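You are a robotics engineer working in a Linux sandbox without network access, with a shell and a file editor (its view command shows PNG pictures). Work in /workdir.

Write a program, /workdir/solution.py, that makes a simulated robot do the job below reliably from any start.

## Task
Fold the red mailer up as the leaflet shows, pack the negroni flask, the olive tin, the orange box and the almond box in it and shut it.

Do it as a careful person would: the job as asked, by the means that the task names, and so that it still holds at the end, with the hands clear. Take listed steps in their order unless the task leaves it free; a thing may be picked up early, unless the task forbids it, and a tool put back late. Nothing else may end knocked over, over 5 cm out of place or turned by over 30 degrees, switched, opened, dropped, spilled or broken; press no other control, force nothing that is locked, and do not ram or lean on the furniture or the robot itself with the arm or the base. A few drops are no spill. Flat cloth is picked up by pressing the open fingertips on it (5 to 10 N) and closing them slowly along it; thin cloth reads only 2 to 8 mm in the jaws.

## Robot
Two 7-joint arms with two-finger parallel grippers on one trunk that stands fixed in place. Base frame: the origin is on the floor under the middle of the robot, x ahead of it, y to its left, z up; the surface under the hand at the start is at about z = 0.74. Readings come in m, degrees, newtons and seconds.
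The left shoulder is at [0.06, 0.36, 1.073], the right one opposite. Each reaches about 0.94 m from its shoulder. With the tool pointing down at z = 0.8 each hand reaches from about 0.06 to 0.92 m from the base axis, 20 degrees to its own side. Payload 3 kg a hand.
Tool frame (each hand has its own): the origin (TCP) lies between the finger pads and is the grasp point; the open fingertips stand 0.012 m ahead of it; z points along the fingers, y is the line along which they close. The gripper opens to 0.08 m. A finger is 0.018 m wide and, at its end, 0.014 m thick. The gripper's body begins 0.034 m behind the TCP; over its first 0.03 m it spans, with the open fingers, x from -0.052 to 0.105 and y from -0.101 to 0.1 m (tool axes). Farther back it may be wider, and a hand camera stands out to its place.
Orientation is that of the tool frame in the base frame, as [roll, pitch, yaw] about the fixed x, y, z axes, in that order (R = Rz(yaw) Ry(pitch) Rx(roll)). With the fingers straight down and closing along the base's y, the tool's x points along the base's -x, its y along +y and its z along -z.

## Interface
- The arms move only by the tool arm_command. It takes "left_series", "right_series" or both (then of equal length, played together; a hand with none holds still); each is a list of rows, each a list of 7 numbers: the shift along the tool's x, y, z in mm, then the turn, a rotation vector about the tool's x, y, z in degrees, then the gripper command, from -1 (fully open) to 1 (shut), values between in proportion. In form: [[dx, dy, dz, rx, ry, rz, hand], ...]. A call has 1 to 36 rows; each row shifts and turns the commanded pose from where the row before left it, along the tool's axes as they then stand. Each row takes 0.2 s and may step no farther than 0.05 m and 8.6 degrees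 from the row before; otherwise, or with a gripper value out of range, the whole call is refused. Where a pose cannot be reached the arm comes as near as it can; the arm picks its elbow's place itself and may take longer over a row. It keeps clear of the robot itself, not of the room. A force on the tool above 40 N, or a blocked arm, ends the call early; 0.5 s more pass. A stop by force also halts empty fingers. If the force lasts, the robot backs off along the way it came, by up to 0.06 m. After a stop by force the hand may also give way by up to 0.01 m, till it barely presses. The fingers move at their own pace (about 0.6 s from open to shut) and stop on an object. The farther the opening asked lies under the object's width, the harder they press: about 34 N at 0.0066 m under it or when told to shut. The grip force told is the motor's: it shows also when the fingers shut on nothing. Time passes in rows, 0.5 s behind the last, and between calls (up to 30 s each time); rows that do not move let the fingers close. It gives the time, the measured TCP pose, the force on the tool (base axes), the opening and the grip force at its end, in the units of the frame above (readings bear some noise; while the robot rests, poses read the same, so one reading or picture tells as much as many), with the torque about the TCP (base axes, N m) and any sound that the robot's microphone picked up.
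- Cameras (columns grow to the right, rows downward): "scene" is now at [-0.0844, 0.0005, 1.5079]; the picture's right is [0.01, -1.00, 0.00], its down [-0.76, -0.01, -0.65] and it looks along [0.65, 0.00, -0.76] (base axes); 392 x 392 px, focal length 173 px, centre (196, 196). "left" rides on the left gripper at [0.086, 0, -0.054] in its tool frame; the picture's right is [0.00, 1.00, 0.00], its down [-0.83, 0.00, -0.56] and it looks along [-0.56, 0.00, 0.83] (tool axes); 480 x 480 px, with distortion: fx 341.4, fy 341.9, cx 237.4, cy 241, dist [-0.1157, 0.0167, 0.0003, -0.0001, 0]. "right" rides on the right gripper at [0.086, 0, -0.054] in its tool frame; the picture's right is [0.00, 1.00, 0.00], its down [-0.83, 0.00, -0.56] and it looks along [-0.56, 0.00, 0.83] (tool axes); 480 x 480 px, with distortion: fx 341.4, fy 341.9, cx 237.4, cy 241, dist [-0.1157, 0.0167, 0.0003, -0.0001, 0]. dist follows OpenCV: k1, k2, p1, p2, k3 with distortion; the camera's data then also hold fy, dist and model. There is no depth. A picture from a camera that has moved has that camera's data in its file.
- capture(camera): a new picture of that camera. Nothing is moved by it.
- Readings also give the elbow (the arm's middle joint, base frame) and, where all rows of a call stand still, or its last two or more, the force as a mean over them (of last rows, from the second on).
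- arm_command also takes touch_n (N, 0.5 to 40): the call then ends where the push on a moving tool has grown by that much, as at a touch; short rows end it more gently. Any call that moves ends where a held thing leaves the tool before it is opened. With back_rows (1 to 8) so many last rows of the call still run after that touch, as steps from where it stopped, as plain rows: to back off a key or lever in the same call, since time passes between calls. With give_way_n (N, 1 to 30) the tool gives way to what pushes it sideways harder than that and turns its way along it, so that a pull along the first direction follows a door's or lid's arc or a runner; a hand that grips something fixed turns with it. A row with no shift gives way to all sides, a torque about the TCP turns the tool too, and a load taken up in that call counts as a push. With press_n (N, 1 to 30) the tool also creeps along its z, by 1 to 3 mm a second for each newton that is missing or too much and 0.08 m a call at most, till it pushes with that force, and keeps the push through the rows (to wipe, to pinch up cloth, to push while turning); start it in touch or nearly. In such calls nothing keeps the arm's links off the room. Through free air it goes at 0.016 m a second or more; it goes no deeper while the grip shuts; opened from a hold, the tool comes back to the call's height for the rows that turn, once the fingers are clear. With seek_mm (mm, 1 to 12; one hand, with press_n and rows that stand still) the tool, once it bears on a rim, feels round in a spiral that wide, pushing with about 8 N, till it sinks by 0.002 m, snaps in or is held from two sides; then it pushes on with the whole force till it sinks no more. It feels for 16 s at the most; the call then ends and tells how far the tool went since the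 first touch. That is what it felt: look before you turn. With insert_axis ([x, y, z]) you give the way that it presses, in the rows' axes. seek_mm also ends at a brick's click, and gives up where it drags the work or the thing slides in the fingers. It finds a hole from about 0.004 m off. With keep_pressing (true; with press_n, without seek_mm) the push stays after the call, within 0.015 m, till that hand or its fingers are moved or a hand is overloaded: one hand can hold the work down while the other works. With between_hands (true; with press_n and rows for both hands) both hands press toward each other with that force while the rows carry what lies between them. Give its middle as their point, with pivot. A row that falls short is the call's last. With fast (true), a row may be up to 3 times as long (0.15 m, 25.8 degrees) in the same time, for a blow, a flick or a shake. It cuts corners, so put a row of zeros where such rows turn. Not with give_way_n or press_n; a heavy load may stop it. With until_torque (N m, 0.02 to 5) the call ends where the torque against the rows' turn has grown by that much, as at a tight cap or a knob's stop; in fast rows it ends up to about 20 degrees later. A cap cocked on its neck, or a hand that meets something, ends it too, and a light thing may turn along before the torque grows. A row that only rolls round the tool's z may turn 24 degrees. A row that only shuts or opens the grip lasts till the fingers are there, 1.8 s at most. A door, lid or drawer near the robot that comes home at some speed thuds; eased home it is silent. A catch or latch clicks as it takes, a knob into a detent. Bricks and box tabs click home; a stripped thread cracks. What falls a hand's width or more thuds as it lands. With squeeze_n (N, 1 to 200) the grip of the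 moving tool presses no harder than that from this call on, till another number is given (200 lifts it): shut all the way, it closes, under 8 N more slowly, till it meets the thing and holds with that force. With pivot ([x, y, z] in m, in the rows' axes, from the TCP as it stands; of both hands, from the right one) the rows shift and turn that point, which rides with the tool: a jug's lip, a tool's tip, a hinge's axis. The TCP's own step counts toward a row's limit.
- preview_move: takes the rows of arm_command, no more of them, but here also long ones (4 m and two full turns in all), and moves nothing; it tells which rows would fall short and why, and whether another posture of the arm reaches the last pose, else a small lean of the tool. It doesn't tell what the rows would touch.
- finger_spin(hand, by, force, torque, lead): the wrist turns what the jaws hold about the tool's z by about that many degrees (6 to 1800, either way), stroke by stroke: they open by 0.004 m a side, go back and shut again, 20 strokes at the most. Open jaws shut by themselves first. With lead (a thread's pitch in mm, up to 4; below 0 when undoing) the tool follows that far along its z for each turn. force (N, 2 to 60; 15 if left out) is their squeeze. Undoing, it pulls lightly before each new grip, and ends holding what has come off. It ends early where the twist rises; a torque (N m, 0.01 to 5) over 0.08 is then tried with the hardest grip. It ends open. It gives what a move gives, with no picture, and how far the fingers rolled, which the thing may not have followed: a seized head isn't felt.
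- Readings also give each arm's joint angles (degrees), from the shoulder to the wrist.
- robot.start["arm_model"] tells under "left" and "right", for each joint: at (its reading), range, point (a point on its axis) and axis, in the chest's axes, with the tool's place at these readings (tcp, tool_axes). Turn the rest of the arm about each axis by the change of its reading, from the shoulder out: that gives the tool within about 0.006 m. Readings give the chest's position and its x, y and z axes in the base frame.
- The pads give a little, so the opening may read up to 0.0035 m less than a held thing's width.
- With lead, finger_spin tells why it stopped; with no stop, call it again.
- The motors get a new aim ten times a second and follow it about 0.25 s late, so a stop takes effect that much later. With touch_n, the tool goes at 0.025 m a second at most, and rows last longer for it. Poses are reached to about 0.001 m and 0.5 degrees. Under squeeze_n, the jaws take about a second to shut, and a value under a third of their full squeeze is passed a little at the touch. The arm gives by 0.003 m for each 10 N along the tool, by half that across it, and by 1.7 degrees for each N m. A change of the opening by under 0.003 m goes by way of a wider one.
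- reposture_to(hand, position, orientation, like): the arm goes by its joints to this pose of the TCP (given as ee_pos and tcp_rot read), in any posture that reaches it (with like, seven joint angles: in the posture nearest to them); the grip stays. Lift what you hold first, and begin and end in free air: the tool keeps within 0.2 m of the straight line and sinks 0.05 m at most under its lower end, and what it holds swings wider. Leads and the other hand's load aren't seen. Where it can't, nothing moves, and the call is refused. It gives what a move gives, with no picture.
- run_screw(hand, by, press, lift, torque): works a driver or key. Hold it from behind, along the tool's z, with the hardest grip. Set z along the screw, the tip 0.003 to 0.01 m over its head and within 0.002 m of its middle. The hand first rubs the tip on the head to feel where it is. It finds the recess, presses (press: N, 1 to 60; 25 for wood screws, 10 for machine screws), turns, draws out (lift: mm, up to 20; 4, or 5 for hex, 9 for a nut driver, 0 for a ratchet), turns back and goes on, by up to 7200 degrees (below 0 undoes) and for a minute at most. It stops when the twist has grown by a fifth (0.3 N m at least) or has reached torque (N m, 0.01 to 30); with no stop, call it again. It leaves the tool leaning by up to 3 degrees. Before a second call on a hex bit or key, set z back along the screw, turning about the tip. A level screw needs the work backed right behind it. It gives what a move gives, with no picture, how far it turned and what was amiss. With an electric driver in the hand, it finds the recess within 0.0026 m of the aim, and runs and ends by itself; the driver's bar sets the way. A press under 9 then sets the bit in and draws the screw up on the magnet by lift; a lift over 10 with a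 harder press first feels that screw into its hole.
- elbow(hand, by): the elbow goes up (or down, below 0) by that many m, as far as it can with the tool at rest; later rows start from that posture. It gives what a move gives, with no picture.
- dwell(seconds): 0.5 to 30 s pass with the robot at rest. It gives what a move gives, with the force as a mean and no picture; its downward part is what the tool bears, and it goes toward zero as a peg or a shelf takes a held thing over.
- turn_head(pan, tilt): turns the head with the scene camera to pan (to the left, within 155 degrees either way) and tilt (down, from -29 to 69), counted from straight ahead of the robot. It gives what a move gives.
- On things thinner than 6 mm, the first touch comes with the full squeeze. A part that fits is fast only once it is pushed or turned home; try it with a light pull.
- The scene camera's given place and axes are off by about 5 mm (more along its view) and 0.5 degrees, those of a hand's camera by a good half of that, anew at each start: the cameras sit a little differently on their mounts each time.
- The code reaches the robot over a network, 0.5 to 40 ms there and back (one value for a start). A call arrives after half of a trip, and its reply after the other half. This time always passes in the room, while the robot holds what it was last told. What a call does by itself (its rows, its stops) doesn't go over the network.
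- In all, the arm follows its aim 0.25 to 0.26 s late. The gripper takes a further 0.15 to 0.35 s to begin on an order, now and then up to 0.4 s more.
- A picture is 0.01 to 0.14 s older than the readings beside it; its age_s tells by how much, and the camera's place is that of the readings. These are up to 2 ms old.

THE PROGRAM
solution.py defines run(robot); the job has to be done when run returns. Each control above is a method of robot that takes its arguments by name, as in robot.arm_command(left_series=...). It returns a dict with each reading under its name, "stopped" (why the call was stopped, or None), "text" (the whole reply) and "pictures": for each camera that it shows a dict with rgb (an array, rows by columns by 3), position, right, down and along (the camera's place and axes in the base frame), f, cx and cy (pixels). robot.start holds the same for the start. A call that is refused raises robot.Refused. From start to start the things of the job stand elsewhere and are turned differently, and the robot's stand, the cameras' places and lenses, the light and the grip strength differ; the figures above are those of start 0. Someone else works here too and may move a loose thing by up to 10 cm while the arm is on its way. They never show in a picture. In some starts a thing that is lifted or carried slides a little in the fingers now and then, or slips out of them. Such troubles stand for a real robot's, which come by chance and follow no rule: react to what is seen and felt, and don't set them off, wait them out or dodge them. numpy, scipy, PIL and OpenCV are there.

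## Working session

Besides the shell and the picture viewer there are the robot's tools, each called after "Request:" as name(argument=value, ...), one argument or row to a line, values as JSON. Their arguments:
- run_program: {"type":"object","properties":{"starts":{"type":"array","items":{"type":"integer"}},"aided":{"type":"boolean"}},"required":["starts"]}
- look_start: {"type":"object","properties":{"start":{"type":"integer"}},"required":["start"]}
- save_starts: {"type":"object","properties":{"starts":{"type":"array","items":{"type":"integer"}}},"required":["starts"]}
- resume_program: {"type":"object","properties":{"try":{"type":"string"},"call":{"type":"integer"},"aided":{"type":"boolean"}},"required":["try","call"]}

Start 0 reads:
clock: 0.0
left_ee_pos: [0.4937, 0.1671, 1.0526]
left_tcp_rot: [180.0, 0.0, -180.0]
left_contact_force: [0.2, -0.1, -0.2]
left_moment: [0.0, 0.0, -0.01]
left_grip_width: 0.0801
left_grasp_force: 0.0
left_joint angles: [17.6, -11.2, 6.2, 134.1, 1.4, 57.1, 22.9]
left_elbow: [0.0749, 0.3477, 1.3983]
right_ee_pos: [0.5679, -0.2995, 1.0438]
right_tcp_rot: [-180.0, 0.0, 180.0]
right_contact_force: [-0.1, -0.5, -0.1]
right_moment: [0.0, 0.02, -0.01]
right_grip_width: 0.0801
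right_grasp_force: 0.1
right_joint angles: [4.5, -4.4, 2.3, 128.0, 0.2, 56.4, 6.6]
right_elbow: [0.117, -0.3544, 1.3968]
chest position: [-0.0002, -0.0001, 1.0732]
chest axes: [[1.0, 0.0004, 0.0], [-0.0004, 1.0, 0.0], [0.0, 0.0, 1.0]]
head pan, tilt: [0.4, 49.7]
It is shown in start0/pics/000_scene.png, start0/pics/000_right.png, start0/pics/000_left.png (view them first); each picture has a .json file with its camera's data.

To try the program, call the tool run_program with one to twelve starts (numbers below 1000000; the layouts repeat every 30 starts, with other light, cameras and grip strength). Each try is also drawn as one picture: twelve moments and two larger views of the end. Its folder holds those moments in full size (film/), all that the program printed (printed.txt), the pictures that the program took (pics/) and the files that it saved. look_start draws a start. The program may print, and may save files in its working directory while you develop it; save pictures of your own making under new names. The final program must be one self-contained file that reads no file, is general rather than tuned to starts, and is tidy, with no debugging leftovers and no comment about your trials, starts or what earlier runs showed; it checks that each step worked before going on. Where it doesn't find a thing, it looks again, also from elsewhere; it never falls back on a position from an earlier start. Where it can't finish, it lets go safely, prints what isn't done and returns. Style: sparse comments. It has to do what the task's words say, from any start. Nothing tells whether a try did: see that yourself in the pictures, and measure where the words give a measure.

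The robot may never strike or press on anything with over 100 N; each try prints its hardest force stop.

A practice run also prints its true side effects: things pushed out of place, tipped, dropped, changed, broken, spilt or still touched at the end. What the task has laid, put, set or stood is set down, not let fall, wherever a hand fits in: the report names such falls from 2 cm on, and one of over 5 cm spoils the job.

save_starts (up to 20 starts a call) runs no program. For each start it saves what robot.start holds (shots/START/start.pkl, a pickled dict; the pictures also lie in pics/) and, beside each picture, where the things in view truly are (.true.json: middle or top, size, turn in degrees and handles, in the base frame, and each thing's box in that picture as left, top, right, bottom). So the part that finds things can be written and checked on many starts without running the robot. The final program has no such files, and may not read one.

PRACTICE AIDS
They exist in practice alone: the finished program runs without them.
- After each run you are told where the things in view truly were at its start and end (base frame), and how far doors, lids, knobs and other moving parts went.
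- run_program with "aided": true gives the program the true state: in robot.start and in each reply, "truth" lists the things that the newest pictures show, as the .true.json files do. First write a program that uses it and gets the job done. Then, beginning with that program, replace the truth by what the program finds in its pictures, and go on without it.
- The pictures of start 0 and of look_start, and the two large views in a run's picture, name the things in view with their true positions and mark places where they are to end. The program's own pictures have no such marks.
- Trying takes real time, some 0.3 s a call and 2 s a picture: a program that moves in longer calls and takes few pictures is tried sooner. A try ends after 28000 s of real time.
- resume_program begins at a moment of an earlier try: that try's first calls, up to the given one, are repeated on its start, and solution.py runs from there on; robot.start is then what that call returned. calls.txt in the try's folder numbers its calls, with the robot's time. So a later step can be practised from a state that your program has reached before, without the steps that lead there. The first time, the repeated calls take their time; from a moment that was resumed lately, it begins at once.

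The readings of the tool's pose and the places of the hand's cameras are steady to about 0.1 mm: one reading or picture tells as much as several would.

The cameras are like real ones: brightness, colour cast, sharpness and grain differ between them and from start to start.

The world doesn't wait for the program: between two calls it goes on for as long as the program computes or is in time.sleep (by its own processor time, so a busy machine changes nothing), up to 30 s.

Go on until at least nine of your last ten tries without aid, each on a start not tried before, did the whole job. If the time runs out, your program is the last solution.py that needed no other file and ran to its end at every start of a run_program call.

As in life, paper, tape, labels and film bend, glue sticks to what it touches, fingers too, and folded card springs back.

```bash
cd /workdir; ls -laR . | head -50; cat start0/pics/*.json; nproc; free -g; python3 -V; pip list 2>/dev/null
```

```text
.:
total 16
drwxr-xr-x  4 agent agent 4096 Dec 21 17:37 .
drwxr-xr-x 22 root  root  4096 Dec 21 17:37 ..
drwxr-xr-x  2 agent agent 4096 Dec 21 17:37 pics
drwxr-xr-x  3 agent agent 4096 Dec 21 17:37 start0

./pics:
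total 8
drwxr-xr-x 2 agent agent 4096 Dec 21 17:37 .
drwxr-xr-x 4 agent agent 4096 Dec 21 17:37 ..

./start0:
total 12
drwxr-xr-x 3 agent agent 4096 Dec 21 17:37 .
drwxr-xr-x 4 agent agent 4096 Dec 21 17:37 ..
drwxr-xr-x 2 agent agent 4096 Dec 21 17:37 pics

./start0/pics:
total 764
drwxr-xr-x 2 agent agent   4096 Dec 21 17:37 .
drwxr-xr-x 3 agent agent   4096 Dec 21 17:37 ..
-rw-r--r-- 1 agent agent    273 Jan  1  1970 000_left.json
-rw-r--r-- 1 agent agent 281510 Jan  1  1970 000_left.png
-rw-r--r-- 1 agent agent    273 Jan  1  1970 000_right.json
-rw-r--r-- 1 agent agent 269079 Jan  1  1970 000_right.png
-rw-r--r-- 1 agent agent    193 Jan  1  1970 000_scene.json
-rw-r--r-- 1 agent agent 208809 Jan  1  1970 000_scene.png
{"position": [0.408, 0.1668, 1.1067], "right": [0.0001, 1.0, -0.001], "down": [0.8276, 0.0004, 0.5613], "along": [0.5613, -0.0009, -0.8276], "f": 341.4, "cx": 237.4, "cy": 241.0, "fy": 341.9, "dist": [-0.1157, 0.0167, 0.0003, -0.0001, 0], "model": "radial", "age_s": 0.038}{"position": [0.4817, -0.3, 1.0984], "right": [-0.0004, 1.0, -0.001], "down": [0.8275, 0.0009, 0.5614], "along": [0.5614, -0.0005, -0.8275], "f": 341.4, "cx": 237.4, "cy": 241.0, "fy": 341.9, "dist": [-0.1157, 0.0167, 0.0003, -0.0001, 0], "model": "radial", "age_s": 0.046}{"position": [-0.0844, 0.0005, 1.5079], "right": [0.007, -1.0, 0.0], "down": [-0.7624, -0.0053, -0.647], "along": [0.647, 0.0045, -0.7625], "f": 173.4, "cx": 196.0, "cy": 196.0, "age_s": 0.031}2
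               total        used        free      shared  buff/cache   available
Mem:               3           0           3           0           0           3
Swap:              0           0           0
Python 3.13.15
```

View /workdir/start0/pics/000_scene.png

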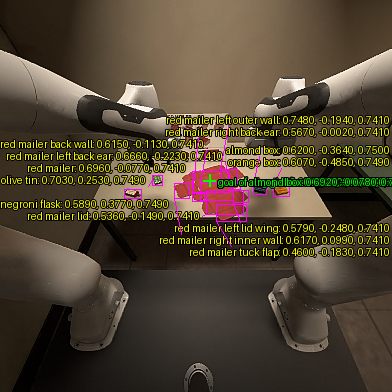

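View /workdir/start0/pics/000_right.png

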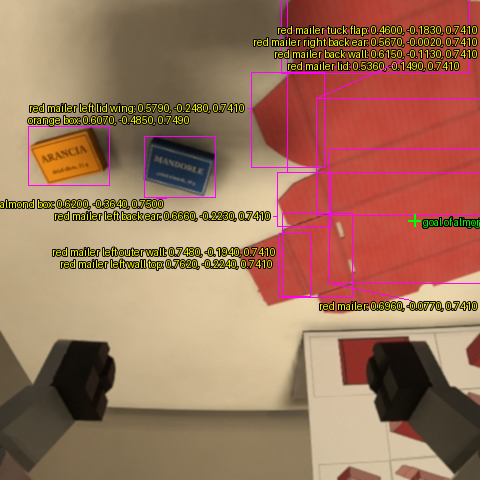

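View /workdir/start0/pics/000_left.png

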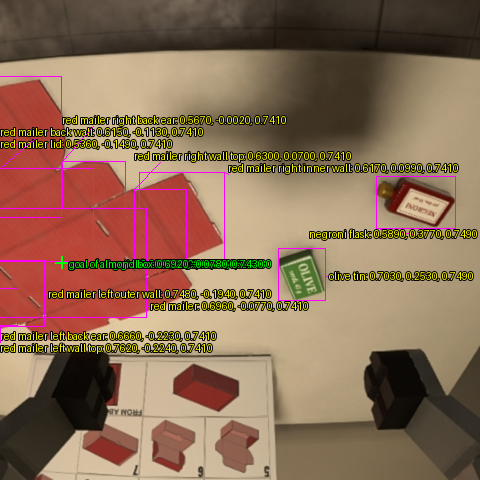

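Request:
save_starts(
  starts=[0,1,2,3,4,5,6,7,8,9,10,11,12,13,14,15,16,17,18,19],
)

```text
shots/0: start.pkl, pics/000_scene.true.json, pics/000_right.true.json, pics/000_left.true.json
shots/1: start.pkl, pics/000_scene.true.json, pics/000_right.true.json, pics/000_left.true.json
shots/2: start.pkl, pics/000_scene.true.json, pics/000_right.true.json, pics/000_left.true.json
shots/3: start.pkl, pics/000_scene.true.json, pics/000_right.true.json, pics/000_left.true.json
shots/4: start.pkl, pics/000_scene.true.json, pics/000_right.true.json, pics/000_left.true.json
shots/5: start.pkl, pics/000_scene.true.json, pics/000_right.true.json, pics/000_left.true.json
shots/6: start.pkl, pics/000_scene.true.json, pics/000_right.true.json, pics/000_left.true.json
shots/7: start.pkl, pics/000_scene.true.json, pics/000_right.true.json, pics/000_left.true.json
shots/8: start.pkl, pics/000_scene.true.json, pics/000_right.true.json, pics/000_left.true.json
shots/9: start.pkl, pics/000_scene.true.json, pics/000_right.true.json, pics/000_left.true.json
shots/10: start.pkl, pics/000_scene.true.json, pics/000_right.true.json, pics/000_left.true.json
shots/11: start.pkl, pics/000_scene.true.json, pics/000_right.true.json, pics/000_left.true.json
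shots/12: start.pkl, pics/000_scene.true.json, pics/000_right.true.json, pics/000_left.true.json
shots/13: start.pkl, pics/000_scene.true.json, pics/000_right.true.json, pics/000_left.true.json
shots/14: start.pkl, pics/000_scene.true.json, pics/000_right.true.json, pics/000_left.true.json
shots/15: start.pkl, pics/000_scene.true.json, pics/000_right.true.json, pics/000_left.true.json
shots/16: start.pkl, pics/000_scene.true.json, pics/000_right.true.json, pics/000_left.true.json
shots/17: start.pkl, pics/000_scene.true.json, pics/000_right.true.json, pics/000_left.true.json
shots/18: start.pkl, pics/000_scene.true.json, pics/000_right.true.json, pics/000_left.true.json
shots/19: start.pkl, pics/000_scene.true.json, pics/000_right.true.json, pics/000_left.true.json
```

Request:
look_start(
  start=1,
)

```text
clock: 0.0
left_ee_pos: [0.5293, 0.3207, 0.9871]
left_tcp_rot: [-180.0, 0.0, 180.0]
left_contact_force: [0.1, 0.5, -0.8]
left_moment: [-0.01, -0.02, -0.01]
left_grip_width: 0.0799
left_grasp_force: 0.1
left_joint angles: [0.7, -6.5, 4.1, 139.6, 0.6, 46.9, 4.4]
left_elbow: [0.1051, 0.3568, 1.3962]
right_ee_pos: [0.6312, -0.195, 1.0003]
right_tcp_rot: [180.0, 0.0, 180.0]
right_contact_force: [0.1, 0.3, 0.1]
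right_moment: [0.0, 0.02, -0.01]
right_grip_width: 0.0801
right_grasp_force: 0.1
right_joint angles: [11.9, 12.1, 4.4, 113.7, -1.1, 54.2, 16.9]
right_elbow: [0.2025, -0.32, 1.3649]
chest position: [-0.0, 0.0002, 1.073]
chest axes: [[1.0, 0.0004, 0.0], [-0.0004, 1.0, 0.0], [0.0, 0.0, 1.0]]
head pan, tilt: [5.8, 53.1]
pictures: runs/002_start1/pics/000_scene.png, runs/002_start1/pics/000_right.png, runs/002_start1/pics/000_left.png
```

```bash
cd /workdir; ls -R shots/0; python3 -c "
import json,pickle
for c in ['scene','left','right']:
    d=json.load(open(f'shots/0/pics/000_{c}.true.json'))
    print(c)
    if isinstance(d,dict):
        for k,v in d.items():
            if isinstance(v,list):
                for e in v: print('  ',e)
            else: print(k,v)
    else:
        for e in d: print(e)
s=pickle.load(open('shots/0/start.pkl','rb'))
for k,v in s.items():
    if k!='pictures': print(k,v)
"
```

```text
shots/0:
pics
start.pkl

shots/0/pics:
000_left.json
000_left.png
000_left.true.json
000_right.json
000_right.png
000_right.true.json
000_scene.json
000_scene.png
000_scene.true.json
scene
time_s 0.0
   {'name': 'red mailer', 'centre': [0.696, -0.077, 0.741], 'size': [0.196, 0.118, 0.003], 'yaw': 114.0, 'tilt': 0, 'foot_top_z': [0.74, 0.743], 'box': [192, 171, 229, 192]}
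   {'name': 'negroni flask', 'centre': [0.589, 0.377, 0.749], 'size': [0.095, 0.044, 0.019], 'yaw': -108.0, 'tilt': 0, 'foot_top_z': [0.74, 0.759], 'box': [124, 189, 141, 198]}
   {'name': 'red mailer inside', 'top': [0.692, -0.078, 0.743], 'size': [0.152, 0.091], 'yaw': 114.0}
   {'name': 'olive tin', 'centre': [0.703, 0.253, 0.749], 'size': [0.07, 0.046, 0.019], 'yaw': 22.0, 'tilt': 0, 'foot_top_z': [0.74, 0.759], 'box': [152, 175, 162, 185]}
   {'name': 'orange box', 'centre': [0.607, -0.485, 0.749], 'size': [0.07, 0.046, 0.018], 'yaw': 102.0, 'tilt': 0, 'foot_top_z': [0.74, 0.758], 'box': [273, 186, 289, 196]}
   {'name': 'almond box', 'centre': [0.62, -0.364, 0.75], 'size': [0.068, 0.044, 0.02], 'yaw': 73.0, 'tilt': 0, 'foot_top_z': [0.74, 0.76], 'box': [253, 184, 266, 194]}
   {'name': 'red mailer left lid wing', 'centre': [0.579, -0.248, 0.741], 'handles': [[0.576, -0.272, 0.741]], 'moves': 'turns', 'axis': [-0.91, -0.41, 0.0], 'pivot': [0.573, -0.227, 0.741], 'now': 0.0, 'shut_open': [90.0, 0.0], 'box': [233, 190, 248, 202]}
   {'name': 'red mailer left back ear', 'centre': [0.666, -0.223, 0.741], 'handles': [[0.678, -0.24, 0.741]], 'moves': 'turns', 'axis': [-0.91, -0.41, 0.0], 'pivot': [0.653, -0.2, 0.741], 'now': 0.0, 'shut_open': [90.0, 0.0], 'box': [229, 181, 240, 189]}
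   {'name': 'red mailer lid', 'centre': [0.536, -0.149, 0.741], 'moves': 'turns', 'axis': [-0.41, 0.91, 0.0], 'pivot': [0.588, -0.125, 0.741], 'now': -0.0, 'shut_open': [90.0, 0.0], 'box': [206, 190, 243, 214]}
   {'name': 'red mailer right inner wall', 'centre': [0.617, 0.099, 0.741], 'handles': [[0.608, 0.119, 0.741]], 'moves': 'turns', 'axis': [0.91, 0.41, 0.0], 'pivot': [0.629, 0.073, 0.741], 'now': 0.0, 'shut_open': [90.0, 0.0], 'box': [174, 183, 189, 198]}
   {'name': 'red mailer tuck flap', 'centre': [0.46, -0.183, 0.741], 'handles': [[0.444, -0.19, 0.741]], 'moves': 'turns', 'axis': [-0.41, 0.91, 0.0], 'pivot': [0.484, -0.172, 0.741], 'now': -0.0, 'shut_open': [90.0, 0.0], 'box': [216, 204, 246, 221]}
   {'name': 'red mailer right wall top', 'centre': [0.63, 0.07, 0.741], 'moves': 'turns', 'axis': [0.91, 0.41, 0.0], 'pivot': [0.632, 0.067, 0.741], 'now': 0.0, 'shut_open': [90.0, 0.0]}
   {'name': 'red mailer back wall', 'centre': [0.615, -0.113, 0.741], 'moves': 'turns', 'axis': [-0.41, 0.91, 0.0], 'pivot': [0.642, -0.101, 0.741], 'now': -0.0, 'shut_open': [90.0, 0.0], 'box': [200, 183, 233, 200]}
   {'name': 'red mailer right back ear', 'centre': [0.567, -0.002, 0.741], 'handles': [[0.562, 0.018, 0.741]], 'moves': 'turns', 'axis': [0.91, 0.41, 0.0], 'pivot': [0.576, -0.027, 0.741], 'now': 0.0, 'shut_open': [90.0, 0.0], 'box': [192, 193, 204, 201]}
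   {'name': 'red mailer left wall top', 'centre': [0.762, -0.224, 0.741], 'moves': 'turns', 'axis': [-0.91, -0.41, 0.0], 'pivot': [0.76, -0.22, 0.741], 'now': 0.0, 'shut_open': [90.0, 0.0]}
   {'name': 'red mailer left outer wall', 'centre': [0.748, -0.194, 0.741], 'moves': 'turns', 'axis': [-0.91, -0.41, 0.0], 'pivot': [0.736, -0.167, 0.741], 'now': -0.0, 'shut_open': [90.0, 0.0], 'box': [220, 169, 237, 183]}
left
time_s 0.0
   {'name': 'red mailer', 'centre': [0.696, -0.077, 0.741], 'size': [0.196, 0.118, 0.003], 'yaw': 114.0, 'tilt': 0, 'foot_top_z': [0.74, 0.743], 'box': [-11, 208, 146, 317]}
   {'name': 'negroni flask', 'centre': [0.589, 0.377, 0.749], 'size': [0.095, 0.044, 0.019], 'yaw': -108.0, 'tilt': 0, 'foot_top_z': [0.74, 0.759], 'box': [376, 176, 455, 228]}
   {'name': 'red mailer inside', 'top': [0.692, -0.078, 0.743], 'size': [0.152, 0.091], 'yaw': 114.0}
   {'name': 'olive tin', 'centre': [0.703, 0.253, 0.749], 'size': [0.07, 0.046, 0.019], 'yaw': 22.0, 'tilt': 0, 'foot_top_z': [0.74, 0.759], 'box': [278, 248, 325, 300]}
   {'name': 'orange box', 'centre': [0.607, -0.485, 0.749], 'size': [0.07, 0.046, 0.018], 'yaw': 102.0, 'tilt': 0, 'foot_top_z': [0.74, 0.758]}
   {'name': 'almond box', 'centre': [0.62, -0.364, 0.75], 'size': [0.068, 0.044, 0.02], 'yaw': 73.0, 'tilt': 0, 'foot_top_z': [0.74, 0.76]}
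   {'name': 'red mailer left lid wing', 'centre': [0.579, -0.248, 0.741], 'handles': [[0.576, -0.272, 0.741]], 'moves': 'turns', 'axis': [-0.91, -0.41, 0.0], 'pivot': [0.573, -0.227, 0.741], 'now': 0.0, 'shut_open': [90.0, 0.0]}
   {'name': 'red mailer left back ear', 'centre': [0.666, -0.223, 0.741], 'handles': [[0.678, -0.24, 0.741]], 'moves': 'turns', 'axis': [-0.91, -0.41, 0.0], 'pivot': [0.653, -0.2, 0.741], 'now': 0.0, 'shut_open': [90.0, 0.0], 'box': [-22, 248, -12, 264]}
   {'name': 'red mailer lid', 'centre': [0.536, -0.149, 0.741], 'moves': 'turns', 'axis': [-0.41, 0.91, 0.0], 'pivot': [0.588, -0.125, 0.741], 'now': -0.0, 'shut_open': [90.0, 0.0], 'box': [-22, 76, 61, 217]}
   {'name': 'red mailer right inner wall', 'centre': [0.617, 0.099, 0.741], 'handles': [[0.608, 0.119, 0.741]], 'moves': 'turns', 'axis': [0.91, 0.41, 0.0], 'pivot': [0.629, 0.073, 0.741], 'now': 0.0, 'shut_open': [90.0, 0.0], 'box': [139, 172, 224, 260]}
   {'name': 'red mailer tuck flap', 'centre': [0.46, -0.183, 0.741], 'handles': [[0.444, -0.19, 0.741]], 'moves': 'turns', 'axis': [-0.41, 0.91, 0.0], 'pivot': [0.484, -0.172, 0.741], 'now': -0.0, 'shut_open': [90.0, 0.0]}
   {'name': 'red mailer right wall top', 'centre': [0.63, 0.07, 0.741], 'moves': 'turns', 'axis': [0.91, 0.41, 0.0], 'pivot': [0.632, 0.067, 0.741], 'now': 0.0, 'shut_open': [90.0, 0.0], 'box': [134, 189, 186, 261]}
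   {'name': 'red mailer back wall', 'centre': [0.615, -0.113, 0.741], 'moves': 'turns', 'axis': [-0.41, 0.91, 0.0], 'pivot': [0.642, -0.101, 0.741], 'now': -0.0, 'shut_open': [90.0, 0.0], 'box': [-22, 168, 93, 261]}
   {'name': 'red mailer right back ear', 'centre': [0.567, -0.002, 0.741], 'handles': [[0.562, 0.018, 0.741]], 'moves': 'turns', 'axis': [0.91, 0.41, 0.0], 'pivot': [0.576, -0.027, 0.741], 'now': 0.0, 'shut_open': [90.0, 0.0], 'box': [62, 161, 125, 208]}
   {'name': 'red mailer left wall top', 'centre': [0.762, -0.224, 0.741], 'moves': 'turns', 'axis': [-0.91, -0.41, 0.0], 'pivot': [0.76, -0.22, 0.741], 'now': 0.0, 'shut_open': [90.0, 0.0], 'box': [-22, 288, 17, 325]}
   {'name': 'red mailer left outer wall', 'centre': [0.748, -0.194, 0.741], 'moves': 'turns', 'axis': [-0.91, -0.41, 0.0], 'pivot': [0.736, -0.167, 0.741], 'now': -0.0, 'shut_open': [90.0, 0.0], 'box': [-22, 260, 44, 326]}
right
time_s 0.0
   {'name': 'red mailer', 'centre': [0.696, -0.077, 0.741], 'size': [0.196, 0.118, 0.003], 'yaw': 114.0, 'tilt': 0, 'foot_top_z': [0.74, 0.743], 'box': [329, 149, 493, 283]}
   {'name': 'negroni flask', 'centre': [0.589, 0.377, 0.749], 'size': [0.095, 0.044, 0.019], 'yaw': -108.0, 'tilt': 0, 'foot_top_z': [0.74, 0.759]}
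   {'name': 'red mailer inside', 'top': [0.692, -0.078, 0.743], 'size': [0.152, 0.091], 'yaw': 114.0}
   {'name': 'olive tin', 'centre': [0.703, 0.253, 0.749], 'size': [0.07, 0.046, 0.019], 'yaw': 22.0, 'tilt': 0, 'foot_top_z': [0.74, 0.759]}
   {'name': 'orange box', 'centre': [0.607, -0.485, 0.749], 'size': [0.07, 0.046, 0.018], 'yaw': 102.0, 'tilt': 0, 'foot_top_z': [0.74, 0.758], 'box': [28, 126, 109, 185]}
   {'name': 'almond box', 'centre': [0.62, -0.364, 0.75], 'size': [0.068, 0.044, 0.02], 'yaw': 73.0, 'tilt': 0, 'foot_top_z': [0.74, 0.76], 'box': [144, 136, 215, 197]}
   {'name': 'red mailer left lid wing', 'centre': [0.579, -0.248, 0.741], 'handles': [[0.576, -0.272, 0.741]], 'moves': 'turns', 'axis': [-0.91, -0.41, 0.0], 'pivot': [0.573, -0.227, 0.741], 'now': 0.0, 'shut_open': [90.0, 0.0], 'box': [251, 72, 324, 167]}
   {'name': 'red mailer left back ear', 'centre': [0.666, -0.223, 0.741], 'handles': [[0.678, -0.24, 0.741]], 'moves': 'turns', 'axis': [-0.91, -0.41, 0.0], 'pivot': [0.653, -0.2, 0.741], 'now': 0.0, 'shut_open': [90.0, 0.0], 'box': [277, 172, 331, 226]}
   {'name': 'red mailer lid', 'centre': [0.536, -0.149, 0.741], 'moves': 'turns', 'axis': [-0.41, 0.91, 0.0], 'pivot': [0.588, -0.125, 0.741], 'now': -0.0, 'shut_open': [90.0, 0.0], 'box': [287, -18, 483, 172]}
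   {'name': 'red mailer right inner wall', 'centre': [0.617, 0.099, 0.741], 'handles': [[0.608, 0.119, 0.741]], 'moves': 'turns', 'axis': [0.91, 0.41, 0.0], 'pivot': [0.629, 0.073, 0.741], 'now': 0.0, 'shut_open': [90.0, 0.0]}
   {'name': 'red mailer tuck flap', 'centre': [0.46, -0.183, 0.741], 'handles': [[0.444, -0.19, 0.741]], 'moves': 'turns', 'axis': [-0.41, 0.91, 0.0], 'pivot': [0.484, -0.172, 0.741], 'now': -0.0, 'shut_open': [90.0, 0.0], 'box': [281, -18, 469, 73]}
   {'name': 'red mailer right wall top', 'centre': [0.63, 0.07, 0.741], 'moves': 'turns', 'axis': [0.91, 0.41, 0.0], 'pivot': [0.632, 0.067, 0.741], 'now': 0.0, 'shut_open': [90.0, 0.0]}
   {'name': 'red mailer back wall', 'centre': [0.615, -0.113, 0.741], 'moves': 'turns', 'axis': [-0.41, 0.91, 0.0], 'pivot': [0.642, -0.101, 0.741], 'now': -0.0, 'shut_open': [90.0, 0.0], 'box': [316, 98, 491, 215]}
   {'name': 'red mailer right back ear', 'centre': [0.567, -0.002, 0.741], 'handles': [[0.562, 0.018, 0.741]], 'moves': 'turns', 'axis': [0.91, 0.41, 0.0], 'pivot': [0.576, -0.027, 0.741], 'now': 0.0, 'shut_open': [90.0, 0.0], 'box': [486, 105, 495, 153]}
   {'name': 'red mailer left wall top', 'centre': [0.762, -0.224, 0.741], 'moves': 'turns', 'axis': [-0.91, -0.41, 0.0], 'pivot': [0.76, -0.22, 0.741], 'now': 0.0, 'shut_open': [90.0, 0.0], 'box': [279, 233, 310, 296]}
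   {'name': 'red mailer left outer wall', 'centre': [0.748, -0.194, 0.741], 'moves': 'turns', 'axis': [-0.91, -0.41, 0.0], 'pivot': [0.736, -0.167, 0.741], 'now': -0.0, 'shut_open': [90.0, 0.0], 'box': [282, 213, 352, 297]}
stopped None
text clock: 0.0
left_ee_pos: [0.4937, 0.1671, 1.0526]
left_tcp_rot: [180.0, 0.0, -180.0]
left_contact_force: [0.2, -0.1, -0.2]
left_moment: [0.0, 0.0, -0.01]
left_grip_width: 0.0801
left_grasp_force: 0.0
left_joint angles: [17.6, -11.2, 6.2, 134.1, 1.4, 57.1, 22.9]
left_elbow: [0.0749, 0.3477, 1.3983]
right_ee_pos: [0.5679, -0.2995, 1.0438]
right_tcp_rot: [-180.0, 0.0, 180.0]
right_contact_force: [-0.1, -0.5, -0.1]
right_moment: [0.0, 0.02, -0.01]
right_grip_width: 0.0801
right_grasp_force: 0.1
right_joint angles: [4.5, -4.4, 2.3, 128.0, 0.2, 56.4, 6.6]
right_elbow: [0.117, -0.3544, 1.3968]
chest position: [-0.0002, -0.0001, 1.0732]
chest axes: [[1.0, 0.0004, 0.0], [-0.0004, 1.0, 0.0], [0.0, 0.0, 1.0]]
head pan, tilt: [0.4, 49.7]
clock 0.0
left_ee_pos [0.4937, 0.1671, 1.0526]
left_tcp_rot [180.0, 0.0, -180.0]
left_contact_force [0.2, -0.1, -0.2]
left_moment [0.0, 0.0, -0.01]
left_grip_width 0.0801
left_grasp_force 0.0
left_joint angles [17.6, -11.2, 6.2, 134.1, 1.4, 57.1, 22.9]
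left_elbow [0.0749, 0.3477, 1.3983]
right_ee_pos [0.5679, -0.2995, 1.0438]
right_tcp_rot [-180.0, 0.0, 180.0]
right_contact_force [-0.1, -0.5, -0.1]
right_moment [0.0, 0.02, -0.01]
right_grip_width 0.0801
right_grasp_force 0.1
right_joint angles [4.5, -4.4, 2.3, 128.0, 0.2, 56.4, 6.6]
right_elbow [0.117, -0.3544, 1.3968]
chest position [-0.0002, -0.0001, 1.0732]
chest axes [[1.0, 0.0004, 0.0], [-0.0004, 1.0, 0.0], [0.0, 0.0, 1.0]]
head pan, tilt [0.4, 49.7]
arm_model {'left': {'at': [17.64, -11.23, 6.16, 134.08, 1.42, 57.1, 22.92], 'range': [[-164.0, 164.0], [-99.0, 99.0], [-164.0, 164.0], [6.0, 174.0], [-164.0, 164.0], [-33.0, 179.0], [-209.0, 119.0]], 'point': [[0.06, 0.36, 0.0], [0.06, 0.36, 0.0], [0.0013, 0.3787, 0.3099], [0.0753, 0.3458, 0.3259], [0.4128, 0.201, 0.1866], [0.4128, 0.201, 0.1866], [0.4938, 0.1668, 0.0796]], 'axis': [[0.0, 0.0, -1.0], [0.303, 0.953, 0.0], [0.1856, -0.059, -0.9808], [0.4015, 0.9156, 0.0209], [-0.7734, 0.3267, 0.5432], [0.3892, 0.9211, 0.0001], [0.0, -0.0001, 1.0]], 'slides': [False, False, False, False, False, False, False], 'tcp': [0.4938, 0.1668, -0.0204], 'tool_axes': [[-1.0, -0.0002, 0.0], [-0.0002, 1.0, 0.0001], [0.0, 0.0001, -1.0]]}, 'right': {'at': [4.47, -4.44, 2.26, 128.03, 0.21, 56.41, 6.59], 'range': [[-164.0, 164.0], [-99.0, 99.0], [-164.0, 164.0], [6.0, 174.0], [-164.0, 164.0], [-33.0, 179.0], [-209.0, 119.0]], 'point': [[0.06, -0.36, 0.0], [0.06, -0.36, 0.0], [0.0356, -0.3619, 0.3151], [0.1173, -0.3523, 0.3214], [0.4803, -0.3099, 0.1777], [0.4803, -0.3099, 0.1777], [0.5678, -0.2997, 0.0707]], 'axis': [[0.0, 0.0, 1.0], [-0.078, 0.997, 0.0], [-0.0772, -0.006, 0.997], [-0.1171, 0.9931, -0.0031], [0.8275, 0.0959, -0.5533], [-0.1151, 0.9934, 0.0], [0.0, 0.0, -1.0]], 'slides': [False, False, False, False, False, False, False], 'tcp':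 [0.5678, -0.2997, -0.0293], 'tool_axes': [[-1.0, -0.0004, 0.0], [-0.0004, 1.0, 0.0], [0.0, 0.0, -1.0]]}}
```

View /workdir/runs/002_start1/pics/000_scene.png

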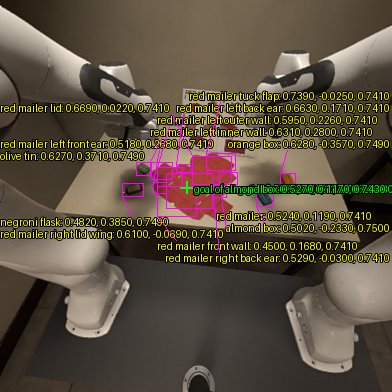

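Request:
save_starts(
  starts=[20,21,22,23,24,25,26,27,28,29],
)

```text
shots/20: start.pkl, pics/000_scene.true.json, pics/000_right.true.json, pics/000_left.true.json
shots/21: start.pkl, pics/000_scene.true.json, pics/000_right.true.json, pics/000_left.true.json
shots/22: start.pkl, pics/000_scene.true.json, pics/000_right.true.json, pics/000_left.true.json
shots/23: start.pkl, pics/000_scene.true.json, pics/000_right.true.json, pics/000_left.true.json
shots/24: start.pkl, pics/000_scene.true.json, pics/000_right.true.json, pics/000_left.true.json
shots/25: start.pkl, pics/000_scene.true.json, pics/000_right.true.json, pics/000_left.true.json
shots/26: start.pkl, pics/000_scene.true.json, pics/000_right.true.json, pics/000_left.true.json
shots/27: start.pkl, pics/000_scene.true.json, pics/000_right.true.json, pics/000_left.true.json
shots/28: start.pkl, pics/000_scene.true.json, pics/000_right.true.json, pics/000_left.true.json
shots/29: start.pkl, pics/000_scene.true.json, pics/000_right.true.json, pics/000_left.true.json
```

```bash
cd /workdir; mkdir -p dev; cat > dev/survey.py <<'E'
import json,pickle,numpy as np,cv2
ims=[]
for s in range(30):
    T={}
    for c in ['scene','left','right']:
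        d=json.load(open(f'shots/{s}/pics/000_{c}.true.json'))
        L=[v for k,v in d.items() if isinstance(v,list)][0]
        for e in L: T[e['name']]=e
    m=T['red mailer']; 
    lid=T.get('red mailer lid')
    dirn=None
    if lid: 
        v=np.array(lid['centre'])-m['centre']; dirn=round(np.degrees(np.arctan2(v[1],v[0])))
    print(s,m['centre'],m['size'],m['yaw'],'lid dir',dirn,T['red mailer inside']['size'],[ (n[:4],T[n]['centre'][:2],T[n]['size'],T[n]['yaw']) for n in ['negroni flask','olive tin','orange box','almond box'] if n in T], [n for n in T if not n.startswith('red mailer') and n not in ['negroni flask','olive tin','orange box','almond box']])
    st=pickle.load(open(f'shots/{s}/start.pkl','rb'))
    im=st['pictures']['scene']['rgb'][70:290,70:330]
    ims.append(cv2.resize(im,None,fx=1.5,fy=1.5,interpolation=cv2.INTER_CUBIC))
rows=[np.hstack(ims[i*5:i*5+5]) for i in range(6)]
cv2.imwrite('dev/all_a.png',np.vstack(rows[:3])[:,:,::-1])
cv2.imwrite('dev/all_b.png',np.vstack(rows[3:])[:,:,::-1])
E
python3 dev/survey.py
```

```text
0 [0.696, -0.077, 0.741] [0.196, 0.118, 0.003] 114.0 lid dir -156 [0.152, 0.091] [('negr', [0.589, 0.377], [0.095, 0.044, 0.019], -108.0), ('oliv', [0.703, 0.253], [0.07, 0.046, 0.019], 22.0), ('oran', [0.607, -0.485], [0.07, 0.046, 0.018], 102.0), ('almo', [0.62, -0.364], [0.068, 0.044, 0.02], 73.0)] []
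1 [0.524, 0.119, 0.741] [0.196, 0.118, 0.003] -124.0 lid dir -34 [0.152, 0.091] [('negr', [0.482, 0.385], [0.095, 0.044, 0.019], 120.0), ('oliv', [0.627, 0.371], [0.07, 0.046, 0.019], 56.0), ('oran', [0.628, -0.357], [0.07, 0.046, 0.018], -168.0), ('almo', [0.502, -0.233], [0.068, 0.044, 0.02], 27.0)] []
2 [0.454, -0.107, 0.741] [0.196, 0.118, 0.003] -91.0 lid dir None [0.152, 0.091] [('negr', [0.493, 0.258], [0.095, 0.044, 0.019], -28.0), ('oliv', [0.633, 0.197], [0.07, 0.046, 0.019], 147.0), ('oran', [0.477, -0.439], [0.07, 0.046, 0.018], -60.0), ('almo', [0.674, -0.435], [0.068, 0.044, 0.02], 10.0)] []
3 [0.534, -0.081, 0.741] [0.196, 0.118, 0.003] -38.0 lid dir 52 [0.152, 0.091] [('negr', [0.605, 0.351], [0.095, 0.044, 0.019], -92.0), ('oliv', [0.516, 0.182], [0.07, 0.046, 0.019], 35.0), ('oran', [0.685, -0.347], [0.07, 0.046, 0.018], 180.0), ('almo', [0.45, -0.316], [0.068, 0.044, 0.02], 88.0)] []
4 [0.663, 0.06, 0.741] [0.196, 0.118, 0.003] 74.0 lid dir 164 [0.152, 0.091] [('negr', [0.754, 0.317], [0.095, 0.044, 0.019], 24.0), ('oliv', [0.753, 0.45], [0.07, 0.046, 0.019], -129.0), ('oran', [0.559, -0.325], [0.07, 0.046, 0.018], 124.0), ('almo', [0.688, -0.201], [0.068, 0.044, 0.02], -81.0)] []
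5 [0.53, -0.036, 0.741] [0.196, 0.118, 0.003] 153.0 lid dir -117 [0.152, 0.091] [('negr', [0.469, 0.287], [0.095, 0.044, 0.019], 148.0), ('oliv', [0.678, 0.28], [0.07, 0.046, 0.019], 39.0), ('oran', [0.753, -0.289], [0.07, 0.046, 0.018], 155.0), ('almo', [0.47, -0.42], [0.068, 0.044, 0.02], 77.0)] []
6 [0.598, -0.064, 0.741] [0.196, 0.118, 0.003] -114.0 lid dir -24 [0.152, 0.091] [('negr', [0.692, 0.31], [0.095, 0.044, 0.019], 144.0), ('oliv', [0.812, 0.279], [0.07, 0.046, 0.019], -68.0), ('oran', [0.808, -0.352], [0.07, 0.046, 0.018], 170.0), ('almo', [0.588, -0.369], [0.068, 0.044, 0.02], 154.0)] []
7 [0.668, -0.166, 0.741] [0.196, 0.118, 0.003] -3.0 lid dir 87 [0.152, 0.091] [('negr', [0.498, 0.148], [0.095, 0.044, 0.019], 34.0), ('oliv', [0.628, 0.185], [0.07, 0.046, 0.019], 133.0), ('oran', [0.712, -0.486], [0.07, 0.046, 0.018], 122.0), ('almo', [0.626, -0.362], [0.068, 0.044, 0.02], 29.0)] []
8 [0.597, -0.049, 0.741] [0.196, 0.118, 0.003] -116.0 lid dir None [0.152, 0.091] [('negr', [0.632, 0.28], [0.095, 0.044, 0.019], 123.0), ('oliv', [0.889, 0.238], [0.07, 0.046, 0.019], -144.0), ('oran', [0.804, -0.325], [0.07, 0.046, 0.018], 145.0), ('almo', [0.596, -0.473], [0.068, 0.044, 0.02], 112.0)] []
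9 [0.558, -0.069, 0.741] [0.196, 0.118, 0.003] -113.0 lid dir None [0.152, 0.091] [('negr', [0.62, 0.362], [0.095, 0.044, 0.019], 163.0), ('oliv', [0.677, 0.205], [0.07, 0.046, 0.019], 125.0), ('oran', [0.712, -0.36], [0.07, 0.046, 0.018], -31.0), ('almo', [0.505, -0.383], [0.068, 0.044, 0.02], 136.0)] []
10 [0.577, 0.024, 0.741] [0.196, 0.118, 0.003] -122.0 lid dir -32 [0.152, 0.091] [('negr', [0.716, 0.309], [0.095, 0.044, 0.019], -116.0), ('oliv', [0.575, 0.299], [0.07, 0.046, 0.019], -113.0), ('oran', [0.739, -0.256], [0.07, 0.046, 0.018], -158.0), ('almo', [0.623, -0.301], [0.068, 0.044, 0.02], -175.0)] []
11 [0.482, -0.016, 0.741] [0.196, 0.118, 0.003] -97.0 lid dir None [0.152, 0.091] [('negr', [0.531, 0.361], [0.095, 0.044, 0.019], -60.0), ('oliv', [0.663, 0.245], [0.07, 0.046, 0.019], -61.0), ('oran', [0.517, -0.364], [0.07, 0.046, 0.018], -146.0), ('almo', [0.693, -0.383], [0.068, 0.044, 0.02], -96.0)] []
12 [0.505, 0.055, 0.741] [0.196, 0.118, 0.003] -107.0 lid dir None [0.152, 0.091] [('negr', [0.6, 0.336], [0.095, 0.044, 0.019], 157.0), ('oliv', [0.757, 0.274], [0.07, 0.046, 0.019], -150.0), ('oran', [0.639, -0.25], [0.07, 0.046, 0.018], 51.0), ('almo', [0.459, -0.272], [0.068, 0.044, 0.02], -121.0)] []
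13 [0.539, 0.025, 0.741] [0.196, 0.118, 0.003] -110.0 lid dir None [0.152, 0.091] [('negr', [0.726, 0.251], [0.095, 0.044, 0.019], -168.0), ('oliv', [0.629, 0.337], [0.07, 0.046, 0.019], 82.0), ('oran', [0.618, -0.362], [0.07, 0.046, 0.018], -161.0), ('almo', [0.48, -0.393], [0.068, 0.044, 0.02], 56.0)] []
14 [0.511, -0.052, 0.741] [0.196, 0.118, 0.003] -86.0 lid dir None [0.152, 0.091] [('negr', [0.588, 0.373], [0.095, 0.044, 0.019], 129.0), ('oliv', [0.765, 0.184], [0.07, 0.046, 0.019], 129.0), ('oran', [0.582, -0.336], [0.07, 0.046, 0.018], 66.0), ('almo', [0.712, -0.239], [0.068, 0.044, 0.02], -107.0)] []
15 [0.494, -0.079, 0.741] [0.196, 0.118, 0.003] -89.0 lid dir None [0.152, 0.091] [('negr', [0.483, 0.219], [0.095, 0.044, 0.019], 116.0), ('oliv', [0.688, 0.105], [0.07, 0.046, 0.019], -56.0), ('oran', [0.537, -0.531], [0.07, 0.046, 0.018], -124.0), ('almo', [0.507, -0.377], [0.068, 0.044, 0.02], 47.0)] []
16 [0.484, -0.066, 0.741] [0.196, 0.118, 0.003] -89.0 lid dir None [0.152, 0.091] [('negr', [0.538, 0.268], [0.095, 0.044, 0.019], 165.0), ('oliv', [0.625, 0.176], [0.07, 0.046, 0.019], -91.0), ('oran', [0.506, -0.338], [0.07, 0.046, 0.018], -160.0), ('almo', [0.475, -0.489], [0.068, 0.044, 0.02], -18.0)] []
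17 [0.614, -0.158, 0.741] [0.196, 0.118, 0.003] -89.0 lid dir None [0.152, 0.091] [('negr', [0.583, 0.148], [0.095, 0.044, 0.019], 19.0), ('oliv', [0.763, 0.081], [0.07, 0.046, 0.019], 68.0), ('oran', [0.796, -0.448], [0.07, 0.046, 0.018], -156.0), ('almo', [0.692, -0.44], [0.068, 0.044, 0.02], 15.0)] []
18 [0.525, -0.013, 0.741] [0.196, 0.118, 0.003] -118.0 lid dir -29 [0.152, 0.091] [('negr', [0.436, 0.285], [0.095, 0.044, 0.019], -116.0), ('oliv', [0.523, 0.274], [0.07, 0.046, 0.019], -105.0), ('oran', [0.414, -0.34], [0.07, 0.046, 0.018], -151.0), ('almo', [0.652, -0.284], [0.068, 0.044, 0.02], -75.0)] []
19 [0.624, -0.098, 0.741] [0.196, 0.118, 0.003] 138.0 lid dir -132 [0.152, 0.091] [('negr', [0.548, 0.143], [0.095, 0.044, 0.019], 168.0), ('oliv', [0.628, 0.234], [0.07, 0.046, 0.019], -155.0), ('oran', [0.726, -0.37], [0.07, 0.046, 0.018], -159.0), ('almo', [0.581, -0.451], [0.068, 0.044, 0.02], 57.0)] []
20 [0.55, 0.012, 0.741] [0.196, 0.118, 0.003] -118.0 lid dir None [0.152, 0.091] [('negr', [0.655, 0.39], [0.095, 0.044, 0.019], -53.0), ('oliv', [0.744, 0.269], [0.07, 0.046, 0.019], -104.0), ('oran', [0.597, -0.293], [0.07, 0.046, 0.018], -34.0), ('almo', [0.615, -0.42], [0.068, 0.044, 0.02], 142.0)] []
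21 [0.565, -0.113, 0.741] [0.196, 0.118, 0.003] -109.0 lid dir None [0.152, 0.091] [('negr', [0.532, 0.224], [0.095, 0.044, 0.019], 40.0), ('oliv', [0.709, 0.163], [0.07, 0.046, 0.019], -68.0), ('oran', [0.777, -0.347], [0.07, 0.046, 0.018], 61.0), ('almo', [0.589, -0.538], [0.068, 0.044, 0.02], 15.0)] []
22 [0.557, -0.022, 0.741] [0.196, 0.118, 0.003] -168.0 lid dir -78 [0.152, 0.091] [('negr', [0.416, 0.326], [0.095, 0.044, 0.019], 128.0), ('oliv', [0.64, 0.281], [0.07, 0.046, 0.019], -6.0), ('oran', [0.397, -0.212], [0.07, 0.046, 0.018], 54.0), ('almo', [0.386, -0.331], [0.068, 0.044, 0.02], 0.0)] []
23 [0.539, -0.025, 0.741] [0.196, 0.118, 0.003] -79.0 lid dir None [0.152, 0.091] [('negr', [0.499, 0.277], [0.095, 0.044, 0.019], -122.0), ('oliv', [0.609, 0.222], [0.07, 0.046, 0.019], -24.0), ('oran', [0.834, -0.36], [0.07, 0.046, 0.018], -87.0), ('almo', [0.754, -0.286], [0.068, 0.044, 0.02], 92.0)] []
24 [0.545, -0.141, 0.741] [0.196, 0.118, 0.003] -107.0 lid dir None [0.152, 0.091] [('negr', [0.567, 0.25], [0.095, 0.044, 0.019], 8.0), ('oliv', [0.719, 0.113], [0.07, 0.046, 0.019], -53.0), ('oran', [0.533, -0.511], [0.07, 0.046, 0.018], -49.0), ('almo', [0.647, -0.423], [0.068, 0.044, 0.02], 121.0)] []
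25 [0.582, -0.057, 0.741] [0.196, 0.118, 0.003] -54.0 lid dir None [0.152, 0.091] [('negr', [0.597, 0.5], [0.095, 0.044, 0.019], -45.0), ('oliv', [0.789, 0.296], [0.07, 0.046, 0.019], 109.0), ('oran', [0.715, -0.324], [0.07, 0.046, 0.018], 3.0), ('almo', [0.572, -0.295], [0.068, 0.044, 0.02], -90.0)] []
26 [0.697, -0.198, 0.741] [0.196, 0.118, 0.003] 81.0 lid dir 171 [0.152, 0.091] [('negr', [0.844, 0.192], [0.095, 0.044, 0.019], -172.0), ('oliv', [0.609, 0.154], [0.07, 0.046, 0.019], -106.0), ('oran', [0.611, -0.526], [0.07, 0.046, 0.018], 22.0), ('almo', [0.534, -0.394], [0.068, 0.044, 0.02], -119.0)] []
27 [0.537, -0.193, 0.741] [0.196, 0.118, 0.003] -79.0 lid dir None [0.152, 0.091] [('negr', [0.492, 0.279], [0.095, 0.044, 0.019], -50.0), ('oliv', [0.63, 0.131], [0.07, 0.046, 0.019], -117.0), ('oran', [0.735, -0.383], [0.07, 0.046, 0.018], -83.0), ('almo', [0.58, -0.496], [0.068, 0.044, 0.02], 64.0)] []
28 [0.553, 0.053, 0.741] [0.196, 0.118, 0.003] -89.0 lid dir None [0.152, 0.091] [('negr', [0.751, 0.405], [0.095, 0.044, 0.019], -67.0), ('oliv', [0.704, 0.268], [0.07, 0.046, 0.019], -156.0), ('oran', [0.647, -0.288], [0.07, 0.046, 0.018], -16.0), ('almo', [0.754, -0.207], [0.068, 0.044, 0.02], 130.0)] []
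29 [0.465, 0.074, 0.741] [0.196, 0.118, 0.003] -83.0 lid dir None [0.152, 0.091] [('negr', [0.449, 0.361], [0.095, 0.044, 0.019], -1.0), ('oliv', [0.66, 0.369], [0.07, 0.046, 0.019], 124.0), ('oran', [0.75, -0.156], [0.07, 0.046, 0.018], 153.0), ('almo', [0.497, -0.37], [0.068, 0.044, 0.02], 150.0)] []
```

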